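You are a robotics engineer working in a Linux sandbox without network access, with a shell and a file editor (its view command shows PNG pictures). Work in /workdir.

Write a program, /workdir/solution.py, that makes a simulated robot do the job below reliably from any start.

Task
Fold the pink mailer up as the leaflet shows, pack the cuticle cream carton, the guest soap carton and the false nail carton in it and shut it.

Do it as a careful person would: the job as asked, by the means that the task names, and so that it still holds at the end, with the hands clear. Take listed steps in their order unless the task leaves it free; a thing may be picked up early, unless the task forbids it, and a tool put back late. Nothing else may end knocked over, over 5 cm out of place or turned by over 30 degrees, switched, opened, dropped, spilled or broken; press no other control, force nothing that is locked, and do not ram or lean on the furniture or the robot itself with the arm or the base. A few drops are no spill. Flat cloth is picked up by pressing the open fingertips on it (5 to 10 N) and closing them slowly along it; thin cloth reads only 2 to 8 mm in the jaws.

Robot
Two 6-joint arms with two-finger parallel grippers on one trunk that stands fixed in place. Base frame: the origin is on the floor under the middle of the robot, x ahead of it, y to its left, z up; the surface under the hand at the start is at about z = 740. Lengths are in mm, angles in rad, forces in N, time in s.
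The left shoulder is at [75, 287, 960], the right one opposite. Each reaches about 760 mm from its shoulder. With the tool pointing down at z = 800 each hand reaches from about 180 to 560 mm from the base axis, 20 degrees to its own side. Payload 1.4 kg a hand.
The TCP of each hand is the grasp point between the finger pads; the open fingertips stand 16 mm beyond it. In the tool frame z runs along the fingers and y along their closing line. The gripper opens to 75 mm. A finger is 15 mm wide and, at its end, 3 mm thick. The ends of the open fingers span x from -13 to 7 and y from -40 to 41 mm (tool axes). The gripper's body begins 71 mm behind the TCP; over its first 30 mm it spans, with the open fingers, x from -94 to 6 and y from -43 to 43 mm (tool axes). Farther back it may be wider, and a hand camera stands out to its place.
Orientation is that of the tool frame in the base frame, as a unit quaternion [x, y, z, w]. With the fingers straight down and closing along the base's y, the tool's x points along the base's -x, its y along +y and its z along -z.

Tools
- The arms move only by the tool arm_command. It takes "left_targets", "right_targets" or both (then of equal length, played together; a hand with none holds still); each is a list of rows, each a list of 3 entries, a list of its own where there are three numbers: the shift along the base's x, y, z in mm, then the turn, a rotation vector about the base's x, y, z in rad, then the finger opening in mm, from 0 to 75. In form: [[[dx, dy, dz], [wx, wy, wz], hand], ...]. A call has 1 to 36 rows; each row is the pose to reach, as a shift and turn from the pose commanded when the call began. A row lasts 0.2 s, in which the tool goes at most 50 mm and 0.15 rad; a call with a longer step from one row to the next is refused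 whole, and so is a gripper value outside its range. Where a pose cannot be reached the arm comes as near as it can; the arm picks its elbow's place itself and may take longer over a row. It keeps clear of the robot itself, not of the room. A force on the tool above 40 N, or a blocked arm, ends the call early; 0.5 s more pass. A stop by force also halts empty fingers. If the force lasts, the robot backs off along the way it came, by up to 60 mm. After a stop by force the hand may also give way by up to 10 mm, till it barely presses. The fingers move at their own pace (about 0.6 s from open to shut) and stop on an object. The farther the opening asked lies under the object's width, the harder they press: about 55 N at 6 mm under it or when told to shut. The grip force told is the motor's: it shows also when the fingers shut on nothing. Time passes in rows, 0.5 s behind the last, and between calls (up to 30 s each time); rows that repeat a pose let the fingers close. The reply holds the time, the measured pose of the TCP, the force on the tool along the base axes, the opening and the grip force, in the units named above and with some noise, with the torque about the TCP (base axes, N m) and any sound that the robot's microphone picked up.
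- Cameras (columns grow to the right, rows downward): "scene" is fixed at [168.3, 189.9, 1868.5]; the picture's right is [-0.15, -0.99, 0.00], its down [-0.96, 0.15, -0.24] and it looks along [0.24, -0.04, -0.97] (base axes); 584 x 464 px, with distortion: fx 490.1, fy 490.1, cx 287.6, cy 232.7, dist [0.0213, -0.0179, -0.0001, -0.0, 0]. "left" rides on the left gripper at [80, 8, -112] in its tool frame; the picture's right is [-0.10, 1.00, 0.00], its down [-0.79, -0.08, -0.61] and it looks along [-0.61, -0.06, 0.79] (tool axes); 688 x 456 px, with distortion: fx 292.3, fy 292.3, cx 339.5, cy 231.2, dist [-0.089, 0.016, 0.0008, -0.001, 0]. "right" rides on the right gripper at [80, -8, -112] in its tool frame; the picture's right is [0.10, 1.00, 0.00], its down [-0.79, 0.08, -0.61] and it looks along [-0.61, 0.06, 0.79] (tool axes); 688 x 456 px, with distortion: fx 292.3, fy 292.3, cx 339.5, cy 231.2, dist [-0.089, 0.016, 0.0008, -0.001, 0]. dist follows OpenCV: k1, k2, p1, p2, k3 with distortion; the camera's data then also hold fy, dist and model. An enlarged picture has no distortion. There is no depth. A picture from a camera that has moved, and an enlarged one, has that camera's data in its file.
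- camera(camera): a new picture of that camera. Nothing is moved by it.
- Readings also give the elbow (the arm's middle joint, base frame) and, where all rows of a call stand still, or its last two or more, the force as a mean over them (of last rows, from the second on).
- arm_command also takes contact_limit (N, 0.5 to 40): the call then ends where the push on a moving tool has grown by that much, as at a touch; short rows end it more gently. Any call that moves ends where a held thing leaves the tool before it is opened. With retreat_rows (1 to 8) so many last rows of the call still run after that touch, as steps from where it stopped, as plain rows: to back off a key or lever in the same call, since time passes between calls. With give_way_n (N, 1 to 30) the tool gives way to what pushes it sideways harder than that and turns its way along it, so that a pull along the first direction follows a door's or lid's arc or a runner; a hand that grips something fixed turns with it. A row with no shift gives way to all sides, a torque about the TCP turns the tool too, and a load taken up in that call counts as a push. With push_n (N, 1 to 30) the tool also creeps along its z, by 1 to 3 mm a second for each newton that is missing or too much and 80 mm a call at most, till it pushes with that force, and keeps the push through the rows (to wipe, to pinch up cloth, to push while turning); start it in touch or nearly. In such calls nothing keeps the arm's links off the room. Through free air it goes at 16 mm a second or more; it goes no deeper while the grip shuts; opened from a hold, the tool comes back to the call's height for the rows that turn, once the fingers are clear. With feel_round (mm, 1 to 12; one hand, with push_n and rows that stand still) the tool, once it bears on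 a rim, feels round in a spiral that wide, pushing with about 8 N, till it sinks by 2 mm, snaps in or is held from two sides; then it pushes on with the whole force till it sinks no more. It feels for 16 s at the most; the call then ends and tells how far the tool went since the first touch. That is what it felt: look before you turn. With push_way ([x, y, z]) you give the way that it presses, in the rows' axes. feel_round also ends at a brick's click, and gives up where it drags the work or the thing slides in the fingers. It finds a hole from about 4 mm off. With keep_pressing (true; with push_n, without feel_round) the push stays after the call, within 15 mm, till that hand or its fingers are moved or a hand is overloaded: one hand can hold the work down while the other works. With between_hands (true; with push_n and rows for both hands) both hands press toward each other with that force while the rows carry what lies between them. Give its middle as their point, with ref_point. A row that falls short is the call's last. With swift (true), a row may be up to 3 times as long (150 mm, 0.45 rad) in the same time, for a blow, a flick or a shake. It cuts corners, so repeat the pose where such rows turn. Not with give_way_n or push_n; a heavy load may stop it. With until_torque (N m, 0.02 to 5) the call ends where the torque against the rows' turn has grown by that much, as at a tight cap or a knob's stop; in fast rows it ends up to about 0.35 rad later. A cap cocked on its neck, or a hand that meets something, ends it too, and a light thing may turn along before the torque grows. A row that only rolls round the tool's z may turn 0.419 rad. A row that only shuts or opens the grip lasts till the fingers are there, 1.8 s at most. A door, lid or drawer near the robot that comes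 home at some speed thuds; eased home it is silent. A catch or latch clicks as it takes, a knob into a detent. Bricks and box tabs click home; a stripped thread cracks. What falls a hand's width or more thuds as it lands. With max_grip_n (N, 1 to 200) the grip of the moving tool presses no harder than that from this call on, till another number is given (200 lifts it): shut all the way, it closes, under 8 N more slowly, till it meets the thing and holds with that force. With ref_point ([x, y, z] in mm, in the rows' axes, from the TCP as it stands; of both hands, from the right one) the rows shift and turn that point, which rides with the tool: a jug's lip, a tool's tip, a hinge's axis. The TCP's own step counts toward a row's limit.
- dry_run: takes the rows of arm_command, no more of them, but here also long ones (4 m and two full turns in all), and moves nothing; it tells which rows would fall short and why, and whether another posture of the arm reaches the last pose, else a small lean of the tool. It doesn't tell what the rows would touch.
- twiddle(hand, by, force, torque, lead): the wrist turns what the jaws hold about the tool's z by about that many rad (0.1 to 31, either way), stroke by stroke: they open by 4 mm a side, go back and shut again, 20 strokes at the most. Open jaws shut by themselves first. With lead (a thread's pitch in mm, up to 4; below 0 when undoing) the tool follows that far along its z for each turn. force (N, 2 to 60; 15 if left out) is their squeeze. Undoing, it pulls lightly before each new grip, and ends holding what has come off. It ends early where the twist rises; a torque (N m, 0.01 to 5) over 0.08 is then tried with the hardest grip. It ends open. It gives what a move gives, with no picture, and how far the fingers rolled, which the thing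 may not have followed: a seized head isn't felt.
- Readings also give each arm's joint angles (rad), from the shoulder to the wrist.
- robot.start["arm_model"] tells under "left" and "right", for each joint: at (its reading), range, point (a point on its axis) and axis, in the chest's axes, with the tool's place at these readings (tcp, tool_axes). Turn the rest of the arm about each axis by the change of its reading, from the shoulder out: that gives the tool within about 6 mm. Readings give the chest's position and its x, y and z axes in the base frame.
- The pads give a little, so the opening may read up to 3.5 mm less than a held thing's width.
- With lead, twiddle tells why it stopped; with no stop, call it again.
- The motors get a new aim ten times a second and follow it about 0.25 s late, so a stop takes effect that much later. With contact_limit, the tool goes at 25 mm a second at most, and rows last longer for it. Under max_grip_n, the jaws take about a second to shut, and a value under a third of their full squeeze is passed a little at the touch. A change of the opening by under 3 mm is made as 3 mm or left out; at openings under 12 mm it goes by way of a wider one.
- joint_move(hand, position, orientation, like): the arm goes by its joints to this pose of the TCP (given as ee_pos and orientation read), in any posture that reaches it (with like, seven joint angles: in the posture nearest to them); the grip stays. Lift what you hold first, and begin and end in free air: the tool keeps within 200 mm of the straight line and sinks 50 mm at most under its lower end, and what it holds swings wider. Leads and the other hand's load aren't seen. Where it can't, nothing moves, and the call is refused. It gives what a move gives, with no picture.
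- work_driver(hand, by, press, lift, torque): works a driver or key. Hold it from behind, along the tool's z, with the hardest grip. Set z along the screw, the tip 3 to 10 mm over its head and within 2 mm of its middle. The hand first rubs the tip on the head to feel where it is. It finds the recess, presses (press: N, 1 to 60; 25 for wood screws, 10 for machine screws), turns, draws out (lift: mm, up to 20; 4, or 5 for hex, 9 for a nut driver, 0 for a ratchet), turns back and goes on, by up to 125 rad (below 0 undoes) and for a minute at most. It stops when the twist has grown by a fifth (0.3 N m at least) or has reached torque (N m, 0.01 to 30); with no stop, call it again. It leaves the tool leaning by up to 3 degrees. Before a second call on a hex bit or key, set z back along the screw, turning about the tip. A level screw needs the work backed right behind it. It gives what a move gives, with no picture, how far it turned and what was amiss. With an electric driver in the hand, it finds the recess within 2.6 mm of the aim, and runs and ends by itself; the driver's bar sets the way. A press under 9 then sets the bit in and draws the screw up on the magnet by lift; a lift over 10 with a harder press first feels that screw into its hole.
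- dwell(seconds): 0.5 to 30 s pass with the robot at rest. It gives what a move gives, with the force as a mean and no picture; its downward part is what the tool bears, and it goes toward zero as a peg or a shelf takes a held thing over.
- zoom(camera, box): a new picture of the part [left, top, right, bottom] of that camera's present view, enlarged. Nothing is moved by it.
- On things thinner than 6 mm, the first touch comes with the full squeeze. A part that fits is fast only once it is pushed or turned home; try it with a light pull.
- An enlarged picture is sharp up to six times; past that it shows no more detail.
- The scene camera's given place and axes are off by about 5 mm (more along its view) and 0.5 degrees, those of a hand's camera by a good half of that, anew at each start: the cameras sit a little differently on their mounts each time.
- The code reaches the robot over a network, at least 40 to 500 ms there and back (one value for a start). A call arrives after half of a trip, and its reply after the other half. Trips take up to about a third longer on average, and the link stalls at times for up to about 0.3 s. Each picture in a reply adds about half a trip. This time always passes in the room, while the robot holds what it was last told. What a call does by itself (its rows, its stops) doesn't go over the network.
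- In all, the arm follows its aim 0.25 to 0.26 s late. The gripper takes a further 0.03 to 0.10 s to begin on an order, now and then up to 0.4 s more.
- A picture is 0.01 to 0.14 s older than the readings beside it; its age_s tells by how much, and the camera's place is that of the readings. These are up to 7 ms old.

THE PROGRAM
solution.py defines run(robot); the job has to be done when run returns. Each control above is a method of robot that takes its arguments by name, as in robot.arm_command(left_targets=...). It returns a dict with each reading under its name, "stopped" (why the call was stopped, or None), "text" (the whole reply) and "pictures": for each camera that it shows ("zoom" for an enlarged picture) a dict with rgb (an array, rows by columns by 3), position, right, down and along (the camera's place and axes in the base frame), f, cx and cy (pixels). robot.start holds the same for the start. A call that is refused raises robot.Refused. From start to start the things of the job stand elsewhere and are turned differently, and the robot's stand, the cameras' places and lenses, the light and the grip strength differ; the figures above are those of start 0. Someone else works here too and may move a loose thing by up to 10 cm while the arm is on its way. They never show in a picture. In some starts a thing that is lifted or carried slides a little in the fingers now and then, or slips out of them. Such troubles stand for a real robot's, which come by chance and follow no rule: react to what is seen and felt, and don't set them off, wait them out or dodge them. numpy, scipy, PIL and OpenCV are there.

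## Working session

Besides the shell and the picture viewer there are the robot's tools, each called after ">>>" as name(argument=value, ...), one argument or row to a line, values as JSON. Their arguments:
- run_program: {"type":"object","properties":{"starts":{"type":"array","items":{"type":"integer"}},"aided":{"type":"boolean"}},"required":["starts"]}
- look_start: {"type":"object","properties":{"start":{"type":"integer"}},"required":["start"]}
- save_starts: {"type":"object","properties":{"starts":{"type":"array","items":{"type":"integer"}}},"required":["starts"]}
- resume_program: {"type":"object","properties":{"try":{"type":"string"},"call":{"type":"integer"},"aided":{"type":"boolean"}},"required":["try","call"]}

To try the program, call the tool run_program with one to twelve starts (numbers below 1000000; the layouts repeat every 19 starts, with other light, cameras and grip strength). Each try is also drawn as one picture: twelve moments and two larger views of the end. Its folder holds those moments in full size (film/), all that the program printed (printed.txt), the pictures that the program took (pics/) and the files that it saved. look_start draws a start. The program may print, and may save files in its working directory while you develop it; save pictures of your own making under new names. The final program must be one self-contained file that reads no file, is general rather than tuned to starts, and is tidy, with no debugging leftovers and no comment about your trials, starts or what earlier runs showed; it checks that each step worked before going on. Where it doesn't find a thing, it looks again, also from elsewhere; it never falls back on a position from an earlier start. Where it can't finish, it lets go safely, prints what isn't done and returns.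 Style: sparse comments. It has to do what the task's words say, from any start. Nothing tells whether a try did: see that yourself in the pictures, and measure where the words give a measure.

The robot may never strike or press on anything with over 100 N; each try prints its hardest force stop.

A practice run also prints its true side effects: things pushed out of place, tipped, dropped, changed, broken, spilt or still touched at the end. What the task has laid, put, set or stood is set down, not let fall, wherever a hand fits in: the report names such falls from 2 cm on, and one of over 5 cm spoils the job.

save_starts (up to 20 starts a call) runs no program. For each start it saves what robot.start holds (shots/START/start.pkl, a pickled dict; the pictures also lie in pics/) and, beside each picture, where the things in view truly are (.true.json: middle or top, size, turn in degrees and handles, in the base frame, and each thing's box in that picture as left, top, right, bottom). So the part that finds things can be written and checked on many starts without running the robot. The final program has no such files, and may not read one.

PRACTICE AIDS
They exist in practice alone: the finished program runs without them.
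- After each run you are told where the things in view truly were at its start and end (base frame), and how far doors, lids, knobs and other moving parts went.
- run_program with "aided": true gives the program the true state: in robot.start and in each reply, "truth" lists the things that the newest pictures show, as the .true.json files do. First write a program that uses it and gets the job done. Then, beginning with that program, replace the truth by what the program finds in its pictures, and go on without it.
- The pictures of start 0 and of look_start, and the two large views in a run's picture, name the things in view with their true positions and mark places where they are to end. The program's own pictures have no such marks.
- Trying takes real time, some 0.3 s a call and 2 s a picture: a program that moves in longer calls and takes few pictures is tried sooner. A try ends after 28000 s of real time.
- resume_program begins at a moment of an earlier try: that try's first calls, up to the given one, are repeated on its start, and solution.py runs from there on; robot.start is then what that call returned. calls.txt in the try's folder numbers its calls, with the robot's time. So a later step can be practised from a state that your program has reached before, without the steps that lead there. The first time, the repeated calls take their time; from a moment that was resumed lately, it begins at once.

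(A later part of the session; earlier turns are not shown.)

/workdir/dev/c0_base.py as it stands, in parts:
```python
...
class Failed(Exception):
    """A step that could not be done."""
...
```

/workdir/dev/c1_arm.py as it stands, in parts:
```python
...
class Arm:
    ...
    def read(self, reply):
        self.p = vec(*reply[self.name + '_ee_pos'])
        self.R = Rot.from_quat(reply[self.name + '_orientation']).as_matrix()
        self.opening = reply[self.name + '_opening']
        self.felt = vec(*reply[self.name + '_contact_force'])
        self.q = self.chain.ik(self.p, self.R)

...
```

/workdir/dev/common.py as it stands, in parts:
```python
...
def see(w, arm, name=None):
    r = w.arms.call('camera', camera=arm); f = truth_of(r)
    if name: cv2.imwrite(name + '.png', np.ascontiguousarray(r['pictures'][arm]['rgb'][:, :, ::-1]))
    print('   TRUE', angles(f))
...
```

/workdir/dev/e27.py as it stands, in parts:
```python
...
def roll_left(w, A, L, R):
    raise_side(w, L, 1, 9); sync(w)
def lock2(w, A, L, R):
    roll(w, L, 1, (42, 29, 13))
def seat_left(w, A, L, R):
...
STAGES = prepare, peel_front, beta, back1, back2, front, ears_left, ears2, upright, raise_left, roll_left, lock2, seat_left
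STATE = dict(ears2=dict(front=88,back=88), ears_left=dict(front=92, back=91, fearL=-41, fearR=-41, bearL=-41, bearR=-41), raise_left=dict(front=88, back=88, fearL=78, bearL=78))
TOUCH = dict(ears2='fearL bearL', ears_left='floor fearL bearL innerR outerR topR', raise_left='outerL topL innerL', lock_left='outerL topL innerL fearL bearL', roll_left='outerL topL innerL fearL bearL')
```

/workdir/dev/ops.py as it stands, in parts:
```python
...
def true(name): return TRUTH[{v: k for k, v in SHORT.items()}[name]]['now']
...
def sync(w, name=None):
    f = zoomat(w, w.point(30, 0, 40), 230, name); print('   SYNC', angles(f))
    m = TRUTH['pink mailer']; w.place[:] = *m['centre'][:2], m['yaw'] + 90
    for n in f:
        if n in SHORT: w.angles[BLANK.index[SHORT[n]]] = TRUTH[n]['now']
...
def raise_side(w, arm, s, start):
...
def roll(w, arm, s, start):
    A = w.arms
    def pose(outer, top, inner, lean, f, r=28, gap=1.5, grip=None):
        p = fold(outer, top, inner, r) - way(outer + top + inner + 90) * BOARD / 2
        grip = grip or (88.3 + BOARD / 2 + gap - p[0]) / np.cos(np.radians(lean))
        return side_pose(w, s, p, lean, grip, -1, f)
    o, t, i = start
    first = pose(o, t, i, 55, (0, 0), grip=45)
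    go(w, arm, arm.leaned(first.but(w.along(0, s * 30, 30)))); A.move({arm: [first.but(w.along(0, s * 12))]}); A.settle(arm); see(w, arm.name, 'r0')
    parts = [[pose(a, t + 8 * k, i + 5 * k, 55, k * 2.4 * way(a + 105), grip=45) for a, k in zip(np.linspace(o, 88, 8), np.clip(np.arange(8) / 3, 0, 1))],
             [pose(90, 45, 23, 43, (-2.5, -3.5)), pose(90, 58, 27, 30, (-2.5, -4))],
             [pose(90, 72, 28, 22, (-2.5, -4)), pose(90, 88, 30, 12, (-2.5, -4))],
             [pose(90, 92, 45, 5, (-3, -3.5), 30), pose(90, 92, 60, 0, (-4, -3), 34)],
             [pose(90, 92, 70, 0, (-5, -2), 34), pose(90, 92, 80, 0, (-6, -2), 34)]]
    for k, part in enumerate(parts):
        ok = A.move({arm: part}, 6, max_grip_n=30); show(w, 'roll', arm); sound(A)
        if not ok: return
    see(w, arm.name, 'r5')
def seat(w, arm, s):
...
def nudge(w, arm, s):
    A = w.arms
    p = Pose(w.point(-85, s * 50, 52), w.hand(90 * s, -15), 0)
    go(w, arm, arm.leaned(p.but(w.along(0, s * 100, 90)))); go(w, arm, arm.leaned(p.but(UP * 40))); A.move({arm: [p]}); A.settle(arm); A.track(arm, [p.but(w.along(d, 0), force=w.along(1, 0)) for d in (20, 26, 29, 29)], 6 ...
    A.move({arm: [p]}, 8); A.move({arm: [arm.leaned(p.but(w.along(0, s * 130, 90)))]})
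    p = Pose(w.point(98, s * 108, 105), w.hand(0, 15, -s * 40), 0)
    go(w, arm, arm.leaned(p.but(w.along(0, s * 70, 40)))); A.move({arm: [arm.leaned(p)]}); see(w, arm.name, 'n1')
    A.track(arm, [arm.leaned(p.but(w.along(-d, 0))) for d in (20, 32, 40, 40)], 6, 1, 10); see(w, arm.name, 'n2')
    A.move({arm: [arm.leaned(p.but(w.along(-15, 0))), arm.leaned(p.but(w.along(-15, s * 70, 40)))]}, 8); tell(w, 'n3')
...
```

```bash
cd /workdir && cat dev/c2_blank.py dev/c3_world.py
```

```text
def _blank():
    """The panels as they lie flat: x runs toward the lid, y to the left."""
    def mirrored(half):
        return half + [(x, -y) for x, y in half[::-1]]

    out = [('floor', None, None, None, mirrored([(-51.5, 88.3), (51.5, 88.3)]), ()),
           ('front', 'floor', (-51.5, 0), (0, 1), mirrored([(-113.6, 85), (-51.5, 85)]), (3,)),
           ('back', 'floor', (51.5, 0), (0, -1), mirrored([(51.5, 85), (114.7, 85)]), ()),
           ('lid', 'back', (114.7, 0), (0, -1), mirrored([(114.7, 77), (214.2, 77)]), ()),
           ('flap', 'lid', (214.2, 0), (0, -1),
            mirrored([(214.2, 71.8), (250, 71.8), (257, 70), (263, 66), (268, 59), (270.5, 50)]),
            range(11))]
    ear = [(54.5, 85), (53.5, 127.5), (57.5, 131), (96, 131), (110.4, 105.7), (112, 85)]
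    wing = [(117.5, 77), (119.5, 86), (123.5, 95), (132, 107.5), (144, 119), (159.5, 130),
            (187.5, 130), (207.5, 77)]
    for s, side in ((1, 'L'), (-1, 'R')):
        for name, parent, hinge, outline, free in (
                ('fear', 'front', 85, [(-x, y) for x, y in ear], range(5)),
                ('bear', 'back', 85, ear, range(5)),
                ('wing', 'lid', 77, wing, range(7)),
                ('outer', 'floor', 88.3, [(-52.5, 88.3), (-52.5, 151.4), (52.5, 151.4), (52.5, 88.3)], (0, 2)),
                ('top', 'outer' + side, 151.4, [(-48.6, 151.4), (-48.6, 158), (48.6, 158), (48.6, 151.4)], (0, 2)),
                ('inner', 'top' + side, 158, [(-48.5, 158), (-45.3, 218.4), (45.3, 218.4), (48.5, 158)], range(3))):
            out.append((name + side, parent, (0, s * hinge), (s, 0), [(x, s * y) for x, y in outline], free))
    return out


class Blank:
    """The mailer as stiff panels on hinges."""

    def __init__(self):
        panels = _blank()
        self.names = [p[0] for p in panels]
        self.index = {n: i for i, n in enumerate(self.names)}
        self.parent = [self.index.get(p[1]) for p in panels]
        self.pivot = np.array([[*(p[2] or (0, 0)), 0] for p in panels], float)
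        self.axis = np.array([[*(p[3] or (0, 0)), 0] for p in panels], float)
        self.outline = [np.array(p[4], float) for p in panels]
        self.chain = np.zeros((len(panels), len(panels)), bool)
        self.borders = []
        points = []
        for i, poly in enumerate(self.outline):
            j = i
            while j:
                self.chain[i, j] = True
                j = self.parent[j]
            step = np.roll(poly, -1, 0) - poly
            normal = step[:, ::-1] * (1, -1) / np.linalg.norm(step, axis=1)[:, None]
            normal *= np.sign(((poly - poly.mean(0)) * normal).sum(1))[:, None]
            self.borders.append((normal, (poly * normal).sum(1)))
            for k in panels[i][5]:
                n = max(1, round(np.linalg.norm(step[k]) / 5))
                for t in (np.arange(n) + 0.5) / n:
                    p = poly[k] + t * step[k]
                    notch = self.names[i] == 'front' and abs(p[1]) < 15
                    tab = self.names[i].startswith('inner') and abs(p[0]) < 12
                    if not notch and not tab:
                        points.append((i, *p, 0, *normal[k], 0))
        for s in (1, -1):
            for x in (-6, 0, 6):
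                points += [(0, x, s * 78.7, 0, 0, s, 0), (0, x, s * 84, 0, 0, -s, 0)]
            points += [(0, 10.5, s * 81.3, 0, -1, 0, 0), (0, -10.5, s * 81.3, 0, 1, 0, 0)]
        points = np.array(points, float)
        self.owner, self.points, self.outward = points[:, 0].astype(int), points[:, 1:4], points[:, 4:]

    def frames(self, place, angles):
        """Rotation and shift of each panel from flat coordinates to the base frame."""
        turns = Rot.from_rotvec(self.axis * np.radians(angles)[:, None]).as_matrix()
        R = np.empty_like(turns)
        t = np.empty((len(turns), 3))
        R[0], t[0] = rz(place[2]), (place[0], place[1], TABLE + BOARD / 2)
        for i, j in enumerate(self.parent[1:], 1):
            R[i] = R[j] @ turns[i]
            t[i] = t[j] + (R[j] - R[i]) @ self.pivot[i]
        return R, t

    def hits(self, R, t, eye, points, grow=0.0):
        """For each panel and point, the share of the way from eye to point where the sight line crosses it."""
        out = np.full((len(R), len(points)), np.inf)
        for i, (normal, offset) in enumerate(self.borders):
            e, d = (eye - t[i]) @ R[i], (points - eye) @ R[i]
            k = -e[2] / np.where(abs(d[:, 2]) < 1e-9, 1e-9, d[:, 2])
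            inside = ((e[:2] + k[:, None] * d[:, :2]) @ normal.T - offset).max(1) < grow
            out[i] = np.where(inside & (k > 0), k, np.inf)
        return out


BLANK = Blank()


class View:
    """A picture with its camera; R holds the picture's right, down and along as columns."""

    def __init__(self, picture):
        self.rgb = np.asarray(picture['rgb'], np.float32)
        self.p = np.array(picture['position'], float)
        self.R = Rot.from_matrix(np.array([picture[k] for k in ('right', 'down', 'along')], float).T).as_matrix()
        self.f = np.array([picture['f'], picture.get('fy', picture['f'])], float)
        self.c = np.array([picture['cx'], picture['cy']], float)
        self.dist = np.array(picture.get('dist', np.zeros(5)), float)
        self.size = np.array(self.rgb.shape[1::-1])
        light = self.rgb.sum(2)
        bright = light > np.percentile(light, 40)
        tint = self.rgb[bright] / light[bright, None]
        grey = np.median(tint[tint[:, 0] - tint[:, 1] <= np.percentile(tint[:, 0] - tint[:, 1], 30)], axis=0)
        self.rgb = self.rgb / (3 * grey).astype(np.float32)
        self.light = self.rgb.mean(2)
        self.white = np.percentile(self.light, 85)
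        self.red = self.rgb[..., 0] - self.rgb[..., 1]

    def project(self, points, p=None, R=None):
        q = (points - (self.p if p is None else p)) @ (self.R if R is None else R)
        x = q[..., :2] / np.maximum(q[..., 2:], 1e-3)
        r2 = np.minimum((x ** 2).sum(-1, keepdims=True), 3.0)
        k1, k2, p1, p2, k3 = self.dist
        uv = x * (1 + r2 * (k1 + r2 * (k2 + r2 * k3)) + 2 * (x @ (p2, p1))[..., None]) + r2 * (p2, p1)
        return np.clip(uv * self.f + self.c, -5000, 5000)

    def inside(self, uv, border=2):
        return ((uv > border) & (uv < self.size - 1 - border)).all(-1)

    @staticmethod
    def sample(image, uv):
        uv = uv.astype(np.float32)
        return cv2.remap(image, uv[..., 0], uv[..., 1], cv2.INTER_LINEAR, borderMode=cv2.BORDER_REPLICATE)

    def rim(self, R, t):
        """The visible points of the cut edges, with their outward directions in the picture."""
        own = BLANK.owner
        points = np.einsum('nij,nj->ni', R[own], BLANK.points) + t[own]
        outward, normal = np.einsum('nij,nj->ni', R[own], BLANK.outward), R[own, :, 2]
        sight = self.p - points
        reach = np.linalg.norm(sight, axis=1)
        facing = (sight * normal).sum(1) / reach
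        points = points + normal * (np.sign(facing) * BOARD / 2)[:, None]
        uv = self.project(points)
        along = self.project(points + np.cross(normal, outward)) - uv
        across = along[:, ::-1] * (1, -1) / (np.linalg.norm(along, axis=1)[:, None] + 1e-9)
        across *= np.sign(((self.project(points + outward) - uv) * across).sum(1))[:, None]
        k = BLANK.hits(R, t, self.p, points - outward, 1.0)
        k[own, np.arange(len(own))] = np.inf
        seen = ((1 - k.min(0)) * reach < 1.0) & (abs(facing) > 0.12) & self.inside(uv, 3)
        seen &= (-sight @ self.R[:, 2] > 0.5 * reach) & (points[:, 2] > TABLE + 0.5)
        return own[seen], points[seen], uv[seen], across[seen]

    def edges(self, uv, across, span):
        """How far outward the nearest step from pink to not pink lies; nan where there is none."""
        s = np.arange(-span - 2, span + 2.01, 0.5)
        line = uv[:, None] + across[:, None] * s[:, None]
        side = across[:, None, ::-1] * (1, -1)
        red = sum(self.sample(self.red, line + d * side) for d in (-1.5, 0, 1.5)) / 3
        light = self.sample(self.light, line)
        fall = red[:, 2:-6] + red[:, 1:-7] - red[:, 6:-2] - red[:, 7:-1]
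        inner, outer = red[:, :-8] / (light[:, :-8] + 5), red[:, 8:] / (light[:, 8:] + 5)
        peak = (fall >= np.roll(fall, 1, 1)) & (fall > np.roll(fall, -1, 1))
        peak &= (inner > 0.2) & (fall > 0.5 * red[:, :-8]) & (outer < 0.8 * inner)
        peak &= (light[:, 8:] > 0.5 * light[:, :-8]) & (light[:, :-8] > 0.25 * self.white) & self.inside(line[:, 4:-4])
        peak[:, [0, -1]] = False
        s = s[4:-4]
        j = np.where(peak, abs(s), np.inf).argmin(1).clip(1, len(s) - 2)
        n = np.arange(len(j))
        a, b, c = fall[n, j - 1], fall[n, j], fall[n, j + 1]
        return np.where(peak[n, j], s[j] + 0.25 * (a - c) / np.minimum(a - 2 * b + c, -1e-6), np.nan)


class World:
    """What is known of the mailer and of the cameras' errors, as one Gaussian estimate."""

    def __init__(self, arms):
        self.arms = arms
        n = len(Arm.SPREAD)
        self.slots = {'place': slice(0, 3), 'angles': slice(3, 20), 'scene': slice(20, 26),
                      'left': slice(26, 26 + n), 'right': slice(26 + n, 26 + 2 * n)}
        self.x = np.zeros(26 + 2 * n)
        self.C = np.diag(np.r_[[1e3] * 3, [0] * 17, np.radians([0.5] * 3), [6] * 3, Arm.SPREAD, Arm.SPREAD] ** 2)
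        self.place, self.angles = self.x[self.slots['place']], self.x[self.slots['angles']]
        for arm in (arms.left, arms.right):
            arm.error = self.x[self.slots[arm.name]]

    def frames(self):
        return BLANK.frames(self.place, self.angles)

    def point(self, x, y, z=0.0):
        """From the mailer's axes, z above the table, to the base frame."""
        return vec(*self.place[:2], TABLE) + rz(self.place[2]) @ (x, y, z)

    def on(self, panel, x, y, z=0.0, **angles):
        """A point of a panel, given as it lies flat, with some hinges at other angles."""
        bent = self.angles.copy()
        for name, angle in angles.items():
            bent[BLANK.index[name]] = angle
        R, t = BLANK.frames(self.place, bent)
        return R[BLANK.index[panel]] @ (x, y, z) + t[BLANK.index[panel]]

    def hand(self, facing=0.0, ahead=0.0, left=0.0):
        return hand(self.place[2] + facing, ahead, left)

    def along(self, x, y, z=0.0):
        return rz(self.place[2]) @ (x, y, z)

    def expect(self, spread, **angles):
        for name, angle in angles.items():
            self.angles[BLANK.index[name]] = angle
        self.doubt(**dict.fromkeys(angles, spread))

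    def doubt(self, mm=0.0, **angles):
        """Forgets what a push may have changed."""
        self.C[range(3), range(3)] += vec(mm, mm, mm / 2) ** 2
        for name, spread in angles.items():
            i = 3 + BLANK.index[name]
            self.C[i, i] += spread ** 2

    def view(self, camera, box=None):
        reply = self.arms.call('zoom', camera=camera, box=box) if box else self.arms.call('camera', camera=camera)
        view = View(reply['pictures']['zoom' if box else camera])
        view.camera, view.told = camera, (view.p, view.R)
        self.aim(view)
        return view

    def aim(self, view, jitter=np.zeros(6)):
        """Puts the view's camera where it truly is; gives the twists of the errors behind that."""
        twists = np.zeros((len(self.x) + 6, 6))
        slot = self.slots[view.camera]
        if view.camera == 'scene':
            p, R = view.told[0] + self.x[slot][3:], rv(self.x[slot][:3]) @ view.told[1]
            about = p
        else:
            arm = getattr(self.arms, view.camera)
            p, R = arm.eye(*view.told)
            twists[slot], about = arm.twists(p, R), arm.p
        twists[-6:] = np.block([[np.eye(3), np.cross(about, np.eye(3))], [np.zeros((3, 3)), np.eye(3)]])
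        if view.camera == 'scene':
            twists[slot] = twists[-6:]
        view.p, view.R = about + rv(jitter[:3]) @ (p - about) + jitter[3:], rv(jitter[:3]) @ R
        return twists

    def slopes(self, view, twists, R, t, own, points, across):
        """How far each edge point moves across its edge in the picture for each unknown."""
        uv = view.project(points)
        pull = np.stack([((view.project(points + step) - uv) * across).sum(1) for step in np.eye(3)], 1)
        wrench = np.c_[np.cross(points, pull), pull]
        J = -wrench @ twists.T
        axes = np.radians(np.r_[[UP], np.einsum('nij,nj->ni', R, BLANK.axis)])
        pivots = np.r_[t[:1], np.einsum('nij,nj->ni', R, BLANK.pivot) + t]
        J[:, :2] = pull[:, :2]
        J[:, 2:20] = wrench @ np.c_[axes, np.cross(pivots, axes)].T
        J[:, 3:20] *= BLANK.chain[own]
        return J

    def fit(self, view):
        """Moves the estimate onto the edges seen; gives the share of the predicted edges that were found."""
        n = len(self.x)
        noise = np.r_[np.radians([0.12] * 3), [0.5] * 3] * (0.1 if view.camera == 'scene' else 1)
        prior, C0 = np.r_[self.x, np.zeros(6)], np.diag(np.r_[np.zeros(n), noise ** 2])
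        C0[:n, :n] = self.C
        x, C = prior, C0
        for shrink in (1, 0.7, 0.45, 0.3, 0.2, 0.1, 0, 0):
            twists = self.aim(view, x[n:])
            R, t = self.frames()
            own, points, uv, across = view.rim(R, t)
            if len(own) < 12:
                break
            J = self.slopes(view, twists, R, t, own, points, across)
            reach = np.clip(3 * shrink * np.sqrt((J @ C0 * J).sum(1)), 3, 40)
            miss = view.edges(uv, across, reach.max())
            found = abs(miss) < reach
            J, miss, scale = J[found], miss[found], reach[found] / 5
            target, left = miss + J @ (x - prior), miss
            for _ in range(4):
                weight = 1 / (1 + (left / scale) ** 2) / (1.5 * scale) ** 2
                C = np.linalg.solve(np.eye(n + 6) + C0 @ (J.T * weight) @ J, C0)
                step = C @ (J.T @ (weight * target))
                left = target - J @ step
            x = prior + step
            self.x[:] = x[:n]
        else:
            share = (abs(left) < 1.2).sum() / len(own)
            self.last = (share, len(own), np.median(abs(left)) if len(left) else 9, x[n:])
            if share > 0.3:
                self.C = (C + C.T)[:n, :n] / 2
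                self.aim(view, x[n:])
                return share
        self.x[:] = prior[:n]
        self.aim(view)
        return 0.0

    def find_flat(self):
        """Looks for the flat blank anywhere on the table."""
        view, cell = self.view('scene'), 4.0
        x, y = np.meshgrid(np.arange(-200, 1100, cell), np.arange(-700, 1000, cell))
        uv = view.project(np.stack([x, y, np.full_like(x, TABLE)], -1))
        red, light = view.sample(view.red, uv), view.sample(view.light, uv)
        pink = ((red > 0.2 * light) & (light > 0.4 * view.white) & view.inside(uv)).astype(np.float32)
        best = (0, None)
        for yaw in range(-180, 180, 3):
            shape = np.zeros((161, 161), np.float32)
            for poly in BLANK.outline:
                cv2.fillPoly(shape, [np.int32(poly @ rz(yaw)[:2, :2].T / cell + 80.5)], 1)
            shape = 2 * shape - cv2.dilate(shape, np.ones((11, 11)))
            _, score, _, (i, j) = cv2.minMaxLoc(cv2.matchTemplate(pink, shape, cv2.TM_CCORR))
            best = max(best, (score / (shape > 0).sum(), (x[j + 80, i + 80], y[j + 80, i + 80], yaw)))
        if best[0] < 0.4:
            return 0.0
        self.place[:] = best[1]
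        self.C[:3], self.C[:, :3] = 0, 0
        self.doubt(15)
        return self.fit(view)
```

```bash
cd /workdir && cat dev/dbg.py dev/common.py dev/harness.py dev/mk.sh dev/lg.sh dev/pv.sh dev/mont.py
```

```text
import pickle, time
np.set_printoptions(precision=1, suppress=True, linewidth=200)
TRUTH = {}
PICS = []


def truth_of(reply):
    fresh = []
    for t in reply.get('truth') or []:
        if 'top' not in t:
            n = t['name'].replace('pink mailer ', '')
            TRUTH[n] = t
            fresh.append(n)
    return fresh


SHORT = {'front wall': 'front', 'back wall': 'back', 'lid': 'lid', 'tuck flap': 'flap'}
for _s, _S in (('left', 'L'), ('right', 'R')):
    SHORT.update({_s + ' front ear': 'fear' + _S, _s + ' back ear': 'bear' + _S, _s + ' lid wing': 'wing' + _S,
                  _s + ' outer wall': 'outer' + _S, _s + ' wall top': 'top' + _S, _s + ' inner wall': 'inner' + _S})


def snap(w, cam, name, box=None):
    r = w.arms.call('zoom', camera=cam, box=box) if box else w.arms.call('camera', camera=cam)
    p = r['pictures']['zoom' if box else cam]
    fresh = truth_of(r)
    if name:
        cv2.imwrite(name + '.png', np.ascontiguousarray(p['rgb'][:, :, ::-1]))
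    if cam == 'scene' and not box:
        w.scene = View(p)
    return fresh


def zoomat(w, P, rad, name=None):
    if not hasattr(w, 'scene'):
        snap(w, 'scene', None)
    u, v = w.scene.project(np.array(P, float))
    k = w.scene.f[0] * rad / np.linalg.norm(P - w.scene.p)
    return snap(w, 'scene', name, [int(max(0, u - k * 1.26)), int(max(0, v - k)), int(min(584, u + k * 1.26)), int(min(464, v + k))])


def angles(fresh):
    m = TRUTH.get('pink mailer', {})
    return f"{m.get('centre')} yaw {m.get('yaw', 0) + 90} tilt {m.get('tilt')} | " + ' '.join(
        SHORT.get(n, n) + '=%.1f' % TRUTH[n]['now'] for n in sorted(fresh) if abs(TRUTH[n].get('now', 0)) >= 0.5)


def show(w, tag, *arms):
    for a in arms:
        n = a.now()
        loc = (n.tip - w.point(0, 0)) @ rz(w.place[2])
        print(tag, a.name[0], 'tip', loc, 'err', (n.tip - a.goal.tip) @ rz(w.place[2]), 'F', a.felt @ rz(w.place[2]), 'g', a.opening)


PARK = {'left': Pose((230, 600, 930), hand(60), 75), 'right': Pose((290, -420, 930), hand(-25), 75)}
def peek(w, arm, pose):
    w.arms.swing({arm: pose}); w.arms.move({arm: [pose]})
    s = w.fit(w.view(arm.name))
    if s < 0.45: print('peek', arm.name, 'share %.2f n %d mad %.2f' % w.last[:3])
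    arm.goal = arm.now(); arm.let_rest()
def cal_left(w):
    c = w.point(0, 0)
    for d, h in (((30, 0, 200), (0, 0, 0)), ((30, 30, 110), (-50, 10, 0)), ((20, 0, 100), (40, 10, 0)), ((60, 0, 90), (0, 25, -25)), ((30, -60, 80), (-20, 10, 30)),
                 ((-30, 0, 70), (-80, 0, 20)), ((0, 60, 70), (70, 0, -20)), ((80, 0, 70), (-10, 20, 0))):
        peek(w, w.arms.left, Pose(c + d, hand(*h), 0))
def cal_right(w):
    c = w.point(0, 0); R = w.arms.right
    for d, h in (((20, -150, 150), (60, 15, 0)), ((20, -90, 100), (30, 20, 25)), ((0, -80, 100), (100, 28, -20)), ((20, -20, 90), (70, 42, 0)), ((0, -120, 70), (0, 5, 30)), ((20, -60, 80), (135, 15, -38))):
        p = Pose(c + d, hand(*h), 0)
        if R.reaches(p): peek(w, R, p)
        else: print('no reach', d, h)
def unit(v): return v / np.linalg.norm(v)
def go(w, arm, pose, high=0):
    A = w.arms
    if high:
        A.move({arm: [arm.leaned(arm.goal.but(tip=(*arm.goal.tip[:2], max(arm.goal.tip[2], TABLE + high))))]})
        A.swing({arm: arm.leaned(pose.but(tip=(*pose.tip[:2], max(pose.tip[2], TABLE + high))))}); A.move({arm: [pose]})
    else: A.swing({arm: pose})
def overview(w):
    L = w.arms.left
    go(w, L, Pose(w.point(20, 0, 170), hand(0), 75)); old = w.place.copy(); w.find_flat(); s = w.fit(w.view('left')); print('   flat at', '%.2f' % s, w.place)
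    L.goal = L.now()
def shift(w, to):
    A, L = w.arms, w.arms.left
    d = np.r_[np.subtract(to, w.place[:2]), 0]
    on = Pose(w.point(0, 0, BOARD), hand(0), 0)
    go(w, L, on.but(UP * 40)); A.press(L, on, 7); start = L.now().tip
    pull = L.goal.force + unit(d) * 3.5
    A.move({L: [L.goal.but(force=pull), L.goal.but(tip=start + d, force=pull)]}, 10); A.insist(L, unit(d))
    A.release(L, UP * 50)
def turn(w, by):
    A, L = w.arms, w.arms.left
    s = np.sign(by); c = w.point(50, -70); p = w.point(s * (46 + 6), 200); R = w.hand(by * -0.5)
    n = w.along(-s, 0)
    on = Pose(p - n * 10, R, 0)
    go(w, L, on.but(UP * 40)); h = A.press(L, on, 3)
    path = [L.goal.but(tip=c + rz(a) @ (p - c) + UP * h, R=rz(a) @ R, force=rz(a) @ n * 2.5 - UP * 2.5) for a in np.linspace(0, by, 8)]
    A.move({L: path}, 8); show(w, 'turned', L)
    A.release(L, UP * 50 - rz(by) @ n * 8)
def tell(w, name=None, rad=230):
    f = zoomat(w, w.point(30, 0, 40), rad, name)
    print('   TRUE', angles(f))
def see(w, arm, name=None):
    r = w.arms.call('camera', camera=arm); f = truth_of(r)
    if name: cv2.imwrite(name + '.png', np.ascontiguousarray(r['pictures'][arm]['rgb'][:, :, ::-1]))
    print('   TRUE', angles(f))
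def prepare(w, A, L, R, site=(345, 260, -15)):
    A.swing({L: PARK['left'], R: PARK['right']})
    w.find_flat(); cal_left(w)
    for _ in range(3):
        if abs(w.place[2] - site[2]) > 2: turn(w, site[2] - w.place[2]); overview(w)
    for _ in range(3):
        if np.linalg.norm(w.place[:2] - site[:2]) > 6: shift(w, site[:2]); overview(w)
    go(w, L, PARK['left']); cal_right(w)
import pickle as _pk, os as _os, builtins as _b
class Counted:
    def __init__(s, robot, start, count):
        s._r, s.Refused, s.start, s.count = robot, robot.Refused, start, count
    def __getattr__(s, name):
        def call(**kw):
            r = getattr(s._r, name)(**kw); s.count += 1
            return r
        return call
_log = open('log.txt', 'w'); _rp = [None]
def print(*a, **k):
    _b.print(f'[{_rp[0].count}]' if _rp[0] else '', *a, file=_log, flush=True)
def _save(w, name):
    arms = {a.name: {k: vars(v) if k == 'goal' else v for k, v in vars(a).items() if k not in ('chain', 'error')} for a in (w.arms.left, w.arms.right)}
    _pk.dump(dict(count=_rp[0].count, start=dict(_rp[0].start), x=w.x, C=w.C, arms=arms, truth=TRUTH, memo=getattr(w, 'memo', {})), open(name + '.ck', 'wb'))
def _load(ck, robot):
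    _rp[0] = Counted(robot, ck['start'], ck['count'])
    w = World(Arms(_rp[0])); w.x[:] = ck['x']; w.C = ck['C']; TRUTH.update(ck['truth']); w.memo = ck['memo']
    for a in (w.arms.left, w.arms.right):
        vars(a).update(ck['arms'][a.name]); a.goal = Pose(**a.goal)
    return w
def run(robot):
    stages = list(STAGES)
    if RESUME:
        w = _load(_pk.load(open(f'/workdir/runs/{RESUME[0]}/{RESUME[1]}.ck', 'rb')), robot)
        stages = stages[[f.__name__ for f in stages].index(RESUME[1]):]
    else:
        _rp[0] = Counted(robot, robot.start, 0); w = World(Arms(_rp[0])); w.memo = {}
    for f in stages:
        _save(w, f.__name__); print('==', f.__name__)
        if f.__name__ == STOP: return
        f(w, w.arms, w.arms.left, w.arms.right)
    _save(w, 'end')
#!/bin/bash
# mk.sh exp [run stage [stop]]
cd /workdir; cat dev/c[0-9]_*.py dev/dbg.py dev/common.py dev/ops.py dev/$1.py dev/harness.py > solution.py
if [ -n "$2" ] && [ "$2" != - ]; then r=$(basename $(ls -d runs/$2* | head -1)); [ -e runs/$r/$3.ck ] || cp runs/$r/end.ck runs/$r/$3.ck
 echo "RESUME=('$r','$3')" >> solution.py; python3 -c "import pickle;print('$r',pickle.load(open('runs/$r/$3.ck','rb'))['count'])"; else echo "RESUME=()" >> solution.py; fi
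echo "STOP='$4'" >> solution.py
python3 -m py_compile solution.py
#!/bin/bash
# lg.sh [from_call]: log of the newest run; TRUE/SYNC lines show only what changed
d=$(ls -dt /workdir/runs/*/ | head -1); echo $d
python3 - "$d" "${1:-0}" <<'P'
import sys,re
last={};pose=None
for l in open(sys.argv[1]+'log.txt'):
    m=re.match(r'\[(\d+)\]',l); c=int(m[1]) if m else 0; l=re.sub(r' +',' ',l.rstrip())
    if '|' in l and ('TRUE' in l or 'SYNC' in l):
        a,b=l.split('|'); p=a.split(' ',2)[2]; out=[]
        for k,v in re.findall(r'(\S+)=(\S+)',b):
            if abs(float(v)-last.get(k,0))>=0.8: out.append(f'{k}={float(v):.0f}'); last[k]=float(v)
        l=f'[{c}]   '+(p.replace('.0','') if p!=pose else '')+' '.join(out); pose=p
        if l.endswith('   '): continue
    if l.endswith('[]'): l=l[:-2]
    if c>=int(sys.argv[2]) and len(l)>7: print(l[:220])
P
tail -3 $d/printed.txt 2>/dev/null | cut -c1-200
#!/bin/bash
# pv.sh from_call cols width globs: log + montage of newest run
cd /workdir; dev/lg.sh $1; shift; python3 dev/mont.py $(ls -dt runs/*/ | head -1) "$@"
import sys,cv2,numpy as np,glob,os
# usage: mont.py dir cols width names...
d=sys.argv[1]; cols=int(sys.argv[2]); W=int(sys.argv[3]); fs=[]
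for n in sys.argv[4:]: fs+=sorted(glob.glob(os.path.join(d,n+'.png')))
ims=[]
for f in fs:
    im=cv2.imread(f); H=int(W*0.73); k=min(W/im.shape[1],H/im.shape[0]); im=cv2.resize(im,None,fx=k,fy=k,interpolation=cv2.INTER_AREA if k<1 else cv2.INTER_CUBIC)
    o=np.zeros((H,W,3),np.uint8); o[:im.shape[0],:im.shape[1]]=im[:H,:W]; cv2.putText(o,os.path.basename(f)[:-4],(4,16),0,0.55,(0,255,0),2); ims.append(o)
if not ims: cv2.imwrite('/workdir/tmp/a.png',np.zeros((8,8,3),np.uint8)); sys.exit('no pictures')
while len(ims)%cols: ims.append(ims[0]*0)
cv2.imwrite('/workdir/tmp/a.png',np.vstack([np.hstack(ims[i:i+cols]) for i in range(0,len(ims),cols)]))
```

```bash
cd /workdir && dev/lg.sh 323 | cut -c1-260 | head -80; dev/pv.sh 365 3 460 'p?' 
```

```text
/workdir/runs/073_start0/
[323] == upright
[334]   front=93
[344]   back=93 wingL=4 lid=2
[346]   wingL=1
[347] == raise_left
[354] land 2.2078794474092547
[354] landed l tip [-22.6 151.8 4.1] err [-3. 2.9 -3.2] F [-1. -2.6 12.2] g 74.5
[355] shut l tip [-22.1 153.2 4.2] err [-2.5 4.4 -3. ] F [ 1. 0.1 13.6] g 67.6
[356] peeled l tip [-20.6 151.5 3.3] err [-1. 2.6 -4.8] F [-3.5 0.2 22.5] g 63.8
[357]   innerL=14 topL=9
[359] shut l tip [-21.2 154. 4.1] err [-1.5 5.1 -3.2] F [-2.2 1.1 16.6] g 63.8
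[360] peeled l tip [-20.9 152.3 2.8] err [-1.3 3.4 -5.6] F [ 1.5 3.9 11.7] g 58.9
[361]   innerL=30 topL=2
[364]   innerL=9 topL=-0
[365] == roll_left
[375] land 1.387214567160072
[379] in l tip [-17.2 208.8 6.8] err [ 0.8 -5.4 0.8] F [ 1.4 5.1 -1.8] g 49.8
[380] raised l tip [ -3.2 123.2 111.5] err [14.8 49.5 -5.5] F [-1. 17.5 2.7] g 22.0
[381]   [366, 258, 741] yaw -21 tilt 0 fearL=88 innerL=21 outerL=55 topL=8
[382] over l tip [ 11.8 106.7 63. ] err [29.8 71.6 -6.2] F [ 0.3 20.1 7.7] g 22.4
[383]   [368, 255, 741] yaw -22 tilt 0 bearL=88 innerL=13 outerL=60 topL=4
[384] CUT stopped in row 6 (right hand): the force on the tool passed its limit at 42 N (the readings are from after the stop); the commanded pose is now the measured one 
[386]   [366, 253, 741] yaw -22 tilt 0 innerL=12 outerL=56 topL=3 outerR=1
[387] == lock2
[393]   bearL=87 innerL=11 outerL=33 topL=1
[394] roll l tip [-15.4 68.9 97.4] err [2.6 3.7 9.6] F [0.1 3.7 2.1] g 45.6
[395] roll l tip [-18.7 61.9 71.7] err [-0.7 6.9 -0.2] F [0.3 6.2 0. ] g 42.9
[396] roll l tip [-16.9 60.9 58.3] err [1.1 4.6 5.5] F [-0.9 3.8 9.6] g 35.3
[397] roll l tip [-17.7 76.7 44.5] err [ 0.3 12.2 9.6] F [-8. 6.7 28. ] g 26.6
[398] CUT stopped in row 2 (left hand): the force on the tool passed its limit at 56 N (the readings are from after the stop); the commanded pose is now the measured one 
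[398] roll l tip [-18.8 82.3 49.2] err [-0.6 -1.1 -0.7] F [-6.7 -1.3 19.5] g 18.6
[398] == seat_left
[399] CUT stopped in row 2 (left hand): the force on the tool passed its limit at 51 N (the readings are from after the stop); the commanded pose is now the measured one 
[399] pinch l tip [-18.3 92.7 50.1] err [-0.3 -0.2 -0.3] F [-2.2 1.5 11. ] g 21.3
[400]   [369, 250, 741] yaw -25 tilt 0 back=82 bearL=90 fearL=90 outerL=90 topL=-11
[401] CUT stopped in row 6 (left hand): the force on the tool passed its limit at 45 N (the readings are from after the stop); the commanded pose is now the measured one 
[401] slid l tip [-19. 89.2 51.1] err [-1.3 -0.8 -1.4] F [-5.3 -3.7 18.8] g 11.4
[402]   [370, 250, 742] yaw -25 tilt 0 innerL=5 topL=-8
[403] CUT stopped in row 6 (left hand): the force on the tool passed its limit at 44 N (the readings are from after the stop); the commanded pose is now the measured one 
[403] slid l tip [-18.2 86.8 51.3] err [-1.3 -0.8 -1.4] F [-7.9 -1.9 18.6] g 6.1
[404]   [372, 250, 741] yaw -24 tilt 0 innerL=-2 topL=2
[406]   bearL=87 innerL=9 outerL=76 topL=3
/workdir/runs/073_start0/
[365] == roll_left
[375] land 1.387214567160072
[379] in l tip [-17.2 208.8 6.8] err [ 0.8 -5.4 0.8] F [ 1.4 5.1 -1.8] g 49.8
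[380] raised l tip [ -3.2 123.2 111.5] err [14.8 49.5 -5.5] F [-1. 17.5 2.7] g 22.0
[381]   [366, 258, 741] yaw -21 tilt 0 fearL=88 innerL=21 outerL=55 topL=8
[382] over l tip [ 11.8 106.7 63. ] err [29.8 71.6 -6.2] F [ 0.3 20.1 7.7] g 22.4
[383]   [368, 255, 741] yaw -22 tilt 0 bearL=88 innerL=13 outerL=60 topL=4
[384] CUT stopped in row 6 (right hand): the force on the tool passed its limit at 42 N (the readings are from after the stop); the commanded pose is now the measured one 
[386]   [366, 253, 741] yaw -22 tilt 0 innerL=12 outerL=56 topL=3 outerR=1
[387] == lock2
[393]   bearL=87 innerL=11 outerL=33 topL=1
[394] roll l tip [-15.4 68.9 97.4] err [2.6 3.7 9.6] F [0.1 3.7 2.1] g 45.6
[395] roll l tip [-18.7 61.9 71.7] err [-0.7 6.9 -0.2] F [0.3 6.2 0. ] g 42.9
[396] roll l tip [-16.9 60.9 58.3] err [1.1 4.6 5.5] F [-0.9 3.8 9.6] g 35.3
[397] roll l tip [-17.7 76.7 44.5] err [ 0.3 12.2 9.6] F [-8. 6.7 28. ] g 26.6
[398] CUT stopped in row 2 (left hand): the force on the tool passed its limit at 56 N (the readings are from after the stop); the commanded pose is now the measured one 
[398] roll l tip [-18.8 82.3 49.2] err [-0.6 -1.1 -0.7] F [-6.7 -1.3 19.5] g 18.6
[398] == seat_left
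[399] CUT stopped in row 2 (left hand): the force on the tool passed its limit at 51 N (the readings are from after the stop); the commanded pose is now the measured one 
[399] pinch l tip [-18.3 92.7 50.1] err [-0.3 -0.2 -0.3] F [-2.2 1.5 11. ] g 21.3
[400]   [369, 250, 741] yaw -25 tilt 0 back=82 bearL=90 fearL=90 outerL=90 topL=-11
[401] CUT stopped in row 6 (left hand): the force on the tool passed its limit at 45 N (the readings are from after the stop); the commanded pose is now the measured one 
[401] slid l tip [-19. 89.2 51.1] err [-1.3 -0.8 -1.4] F [-5.3 -3.7 18.8] g 11.4
[402]   [370, 250, 742] yaw -25 tilt 0 innerL=5 topL=-8
[403] CUT stopped in row 6 (left hand): the force on the tool passed its limit at 44 N (the readings are from after the stop); the commanded pose is now the measured one 
[403] slid l tip [-18.2 86.8 51.3] err [-1.3 -0.8 -1.4] F [-7.9 -1.9 18.6] g 6.1
[404]   [372, 250, 741] yaw -24 tilt 0 innerL=-2 topL=2
[406]   bearL=87 innerL=9 outerL=76 topL=3
```

View /workdir/tmp/a.png

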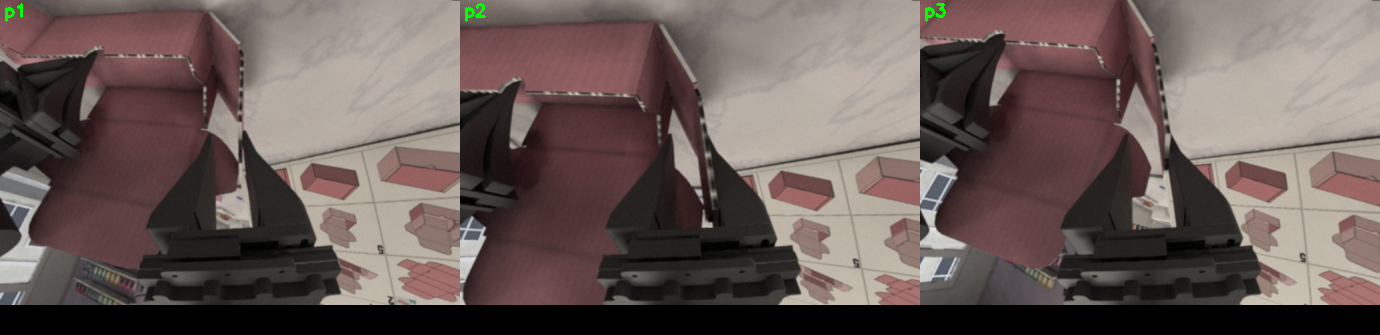

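```bash
cd /workdir && cat tmp/chk.py tmp/clear.py tmp/load.py
```

```text
# offline reach check: chk.py eN [site] [first stage]
import sys
exec(open('tmp/load.py').read())
for _f in ('dev/common.py','dev/ops.py',f'dev/{sys.argv[1]}.py'): exec(compile(open(_f).read(),_f,'exec'))
exec(open('tmp/clear.py').read())
NEAR={}
def _move(self, paths, speed=35, **o):
    for arm, path in paths.items():
        at=arm.goal
        for p in path:
            n=int(np.linalg.norm(p.tip-at.tip)/12)+1
            for i in range(n):
                m=at.toward(p,(i+1)/n)
                for k,d in clearance(W,arm,m,A.right if arm is A.left else A.left).items():
                    if d<6 and d<NEAR.get((arm.name[0],*k),(99,))[0]: NEAR[arm.name[0],*k]=(d,((m.tip-W.point(0,0))@rz(W.place[2])).round())
            at=p
            q=arm.joints(p); s=arm.chain.slack(q)
            if s<0.03 or q[2]+ (2.98-arm.chain.limits[2][1])>2.76: print('  !!',arm.name,((p.tip-W.point(0,0))@rz(W.place[2])).round(),'slack %.2f'%s,'q3 %.2f'%(q[2]+2.98-arm.chain.limits[2][1]),np.degrees(q).round())
        arm.goal=path[-1]; arm.q=arm.joints(arm.goal); arm.felt=UP*10
    return True
Arms.land=lambda s,a,p,n:(_move(s,{a:[p.but(force=-UP*n)]}),0)[1]; Arms.move=_move; Arms.track=lambda s,a,p,*x,**k:_move(s,{a:p}); Arms.settle=lambda *a,**k:None
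A=Arms(Fake(0)); W=World(A); W.place[:]=eval(sys.argv[2]); A.left.goal=PARK['left']; A.right.goal=PARK['right']; W.memo={}
sound=sync=show=see=tell=lambda *a,**k:None
Arms.reply={"text":""}
names=[f.__name__ for f in STAGES]
for f in STAGES[names.index(sys.argv[3]) if len(sys.argv)>3 else 1:]:
    print('==',f.__name__)
    true=lambda n:{'back':{'back1':34,'back2':68}.get(f.__name__,88),'front':18 if f.__name__=='front' else 88,'outerL':40,'outerR':40,'topL':18,'topR':18,'innerL':20,'innerR':20,'fearR':-41,'bearR':-41,'fearL':88,'bearL':88}.get(n,0)
    for k,v in globals().get('STATE',{}).get(f.__name__,{}).items(): W.angles[BLANK.index[k]]=v
    f(W,A,A.left,A.right)
    print('  near:','; '.join(f"{'/'.join(k)} {d:.0f} at {p}".replace('.','') for k,(d,p) in NEAR.items() if not (k[1]=='finger' and k[2] in globals().get('TOUCH',{}).get(f.__name__,'')))); NEAR.clear()
def _box(x,y,z,step=6):
    g=np.stack(np.meshgrid(*[np.linspace(a,b,max(2,int(abs(b-a)/step)+1)) for a,b in (x,y,z)]),-1).reshape(-1,3)
    return g[((g==g.min(0))|(g==g.max(0))).any(1)]
def hand_points(grip,side):
    P={}
    f=[]
    for d in np.arange(0,72,4.):
        x0=6-np.interp(d,(0,17,35,53,62),(10,27,42,69,98)); t=np.interp(d,(0,62),(3,28))
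        for s in (1,-1):
            for x in np.linspace(x0,6,6): f+=[(x,s*(grip/2+t),18-d),(x,s*grip/2,18-d)]
    P['finger']=np.array(f)
    P['rail']=_box((-94,6),(-52,52),(-101,-71))
    P['motor']=np.array([(-44+33*np.cos(a),33*np.sin(a),z) for a in np.arange(0,6.3,0.3) for z in range(-210,-100,8)])
    P['cam']=np.r_[_box((58,104),(side*8-22,side*8+22),(-140,-96)),_box((-10,60),(-15,15),(-150,-125))]
    return P
def clearance(w,arm,pose,other=None):
    R,t=w.frames(); out={}
    H={k:pose.tcp+v@pose.R.T for k,v in hand_points(pose.grip,1 if arm.name=='left' else -1).items()}
    for k,P in H.items():
        if k!='finger': out[k,'table']=P[:,2].min()-TABLE
        else: out['flare','table']=P[len(P)//4:,2].min()-TABLE
        for i,(n,o) in enumerate(BLANK.borders):
            q=(P-t[i])@R[i]; d=np.hypot(np.maximum((q[:,:2]@n.T-o).max(1),0),q[:,2])-1.4
            out[k,BLANK.names[i]]=d.min()
        if other is not None:
            from scipy.spatial import cKDTree
            O=np.concatenate([other.goal.tcp+v@other.goal.R.T for v in hand_points(other.goal.grip,1 if other.name=='left' else -1).values()])
            out[k,'HAND']=cKDTree(O).query(P)[0].min()-10
    return out
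import glob
for _f in sorted(glob.glob('/workdir/dev/c[0-9]_*.py'))+['/workdir/dev/dbg.py']: exec(compile(open(_f).read(),_f,'exec'))
class Fake:
    def __init__(s,n=0): s.start=pickle.load(open(f'/workdir/shots/{n}/start.pkl','rb'))
    def camera(s,camera): return s.start
```

```bash
cd /workdir && sed -i "s/raise_left=dict(front=88, back=88, fearL=78, bearL=78))/raise_left=dict(front=93, back=93, lid=2, fearL=88, bearL=88))/" dev/e27.py && python3 tmp/chk.py e27 '(362,263,-17)' raise_left
```

```text
== raise_left
land 0
  near: l/finger/wingL -1 at [-18 150  37]; l/finger/lid 5 at [-20 149   6]; l/finger/fearL 5 at [-20 149   6]; l/finger/bearL 5 at [-20 149   6]
== roll_left
land 0
  near: l/finger/wingL -1 at [-18  39  74]; l/finger/flap -1 at [-18  44  94]; l/rail/flap -0 at [-18  40  86]; l/finger/lid -1 at [-18  35  69]
== lock2
  near: l/finger/fearL 1 at [-18  65  88]; l/finger/lid -1 at [-18  60  43]; l/finger/flap 1 at [-18  54  63]; l/finger/wingL -1 at [-18  60  43]; l/rail/flap 0 at [-18  54  63]; l/rail/lid 2 at [-18  60  43]; l/rail/wingL 3 at [-18  65  35]
== seat_left
  near: l/finger/lid -1 at [-18  85  24]; l/finger/fearL -1 at [-18  85  19]; l/finger/wingL -1 at [-18  85  24]; l/rail/lid 4 at [-18  85  29]; l/rail/wingL 4 at [-18  85  29]; l/finger/front 4 at [-18  85  19]; l/finger/bearL 6 at [-18  85  19]
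```

View /workdir/runs/073_start0/p1.png

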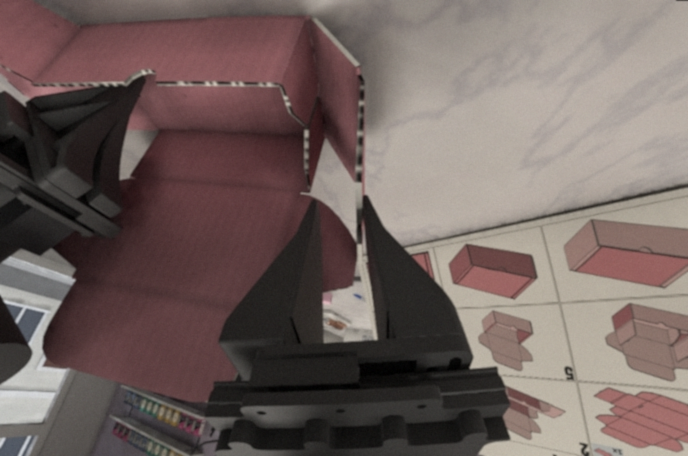

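```bash
cd /workdir; dev/lg.sh 225 | cut -c1-200 | head -48
```

```text
/workdir/runs/073_start0/
[273] == ears2
[276]   [362, 263, 741] yaw -17 tilt 0 back=84 front=95 fearL=-40 wingL=1 bearR=-43 fearR=-40 wingR=1
[278] arrived l tip [101.8 105.2 15.2] err [-3. -2.8 -3. ] F [ 2.8 4.2 -2.8] g 0.0
[281] settled l tip [105. 108.5 19.2] err [0.1 0.5 1. ] F [-2.2 -3. 0.9] g 0.0
[282]   [362, 262, 741] yaw -17 tilt 0 bearL=-43
[294] bearL l tip [41. 54.1 25.4] err [-1.5 -4.8 1.8] F [ 0.3 2.3 -2.1] g 0.0
[295]   back=81 bearL=159
[297]   bearL=87
[301] arrived l tip [-107.7 105. 17.1] err [-4.8 -3. 0.6] F [ 1.2 3.5 -2.3] g 0.0
[304] settled l tip [-102.4 106. 16.3] err [ 0.5 -2. -0.3] F [ 0.1 2.8 -1.7] g 0.0
[317] fearL l tip [-40.4 51.7 22.2] err [-3.5 0.9 1.9] F [-0.2 -0.4 0.2] g 0.0
[318]   front=80 fearL=159
[320]   fearL=87
[323] == upright
[334]   front=93
[344]   back=93 wingL=4 lid=2
[346]   wingL=1
[347] == raise_left
[354] land 2.2078794474092547
[354] landed l tip [-22.6 151.8 4.1] err [-3. 2.9 -3.2] F [-1. -2.6 12.2] g 74.5
[355] shut l tip [-22.1 153.2 4.2] err [-2.5 4.4 -3. ] F [ 1. 0.1 13.6] g 67.6
[356] peeled l tip [-20.6 151.5 3.3] err [-1. 2.6 -4.8] F [-3.5 0.2 22.5] g 63.8
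[357]   innerL=14 topL=9
[359] shut l tip [-21.2 154. 4.1] err [-1.5 5.1 -3.2] F [-2.2 1.1 16.6] g 63.8
[360] peeled l tip [-20.9 152.3 2.8] err [-1.3 3.4 -5.6] F [ 1.5 3.9 11.7] g 58.9
[361]   innerL=30 topL=2
[364]   innerL=9 topL=-0
[365] == roll_left
[375] land 1.387214567160072
[379] in l tip [-17.2 208.8 6.8] err [ 0.8 -5.4 0.8] F [ 1.4 5.1 -1.8] g 49.8
[380] raised l tip [ -3.2 123.2 111.5] err [14.8 49.5 -5.5] F [-1. 17.5 2.7] g 22.0
[381]   [366, 258, 741] yaw -21 tilt 0 fearL=88 innerL=21 outerL=55 topL=8
[382] over l tip [ 11.8 106.7 63. ] err [29.8 71.6 -6.2] F [ 0.3 20.1 7.7] g 22.4
[383]   [368, 255, 741] yaw -22 tilt 0 bearL=88 innerL=13 outerL=60 topL=4
[384] CUT stopped in row 6 (right hand): the force on the tool passed its limit at 42 N (the readings are from after the stop); the commanded pose is now the measured one 
[386]   [366, 253, 741] yaw -22 tilt 0 innerL=12 outerL=56 topL=3 outerR=1
[387] == lock2
[393]   bearL=87 innerL=11 outerL=33 topL=1
[394] roll l tip [-15.4 68.9 97.4] err [2.6 3.7 9.6] F [0.1 3.7 2.1] g 45.6
[395] roll l tip [-18.7 61.9 71.7] err [-0.7 6.9 -0.2] F [0.3 6.2 0. ] g 42.9
[396] roll l tip [-16.9 60.9 58.3] err [1.1 4.6 5.5] F [-0.9 3.8 9.6] g 35.3
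[397] roll l tip [-17.7 76.7 44.5] err [ 0.3 12.2 9.6] F [-8. 6.7 28. ] g 26.6
[398] CUT stopped in row 2 (left hand): the force on the tool passed its limit at 56 N (the readings are from after the stop); the commanded pose is now the measured one 
[398] roll l tip [-18.8 82.3 49.2] err [-0.6 -1.1 -0.7] F [-6.7 -1.3 19.5] g 18.6
[398] == seat_left
[399] CUT stopped in row 2 (left hand): the force on the tool passed its limit at 51 N (the readings are from after the stop); the commanded pose is now the measured one 
[399] pinch l tip [-18.3 92.7 50.1] err [-0.3 -0.2 -0.3] F [-2.2 1.5 11. ] g 21.3
```

```bash
cd /workdir && sed -i "s/raise_left=dict(front=93, back=93, lid=2,/raise_left=dict(front=93, back=87, lid=1,/" dev/e27.py && sed -i "s/for d in (20, 32, 40, 40)\]/for d in (14, 22, 28, 28)]/" dev/ops.py && python3 tmp/chk.py e27 '(362,263,-17)' raise_left
```

```text
== raise_left
land 0
  near: l/finger/fearL 5 at [-20 149   6]; l/finger/bearL 5 at [-20 149   6]
== roll_left
land 0
  near: 
== lock2
  near: l/finger/fearL 1 at [-18  65  88]
== seat_left
  near: l/finger/fearL -1 at [-18  85  19]; l/finger/front 4 at [-18  85  19]
```

```bash
cd /workdir && python3 - <<'P'
import re
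s=open('dev/e27.py').read()
s=s.replace("""    raise_side(w, L, 1, 9); sync(w)
""","""    raise_side(w, L, 1, 9); sync(w)
    if true('topL') < 15: raise Failed('stroke 1')
""")
open('dev/e27.py','w').write(s)
s=open('dev/ops.py').read()
s=s.replace("        if not ok: return\n    see(w, arm.name, 'r5')","        if not ok: raise Failed('roll')\n        see(w, arm.name, 'r%d' % (k + 1))")
open('dev/ops.py','w').write(s)
P
dev/mk.sh e27 073 upright
```

```text
073_start0 323
```

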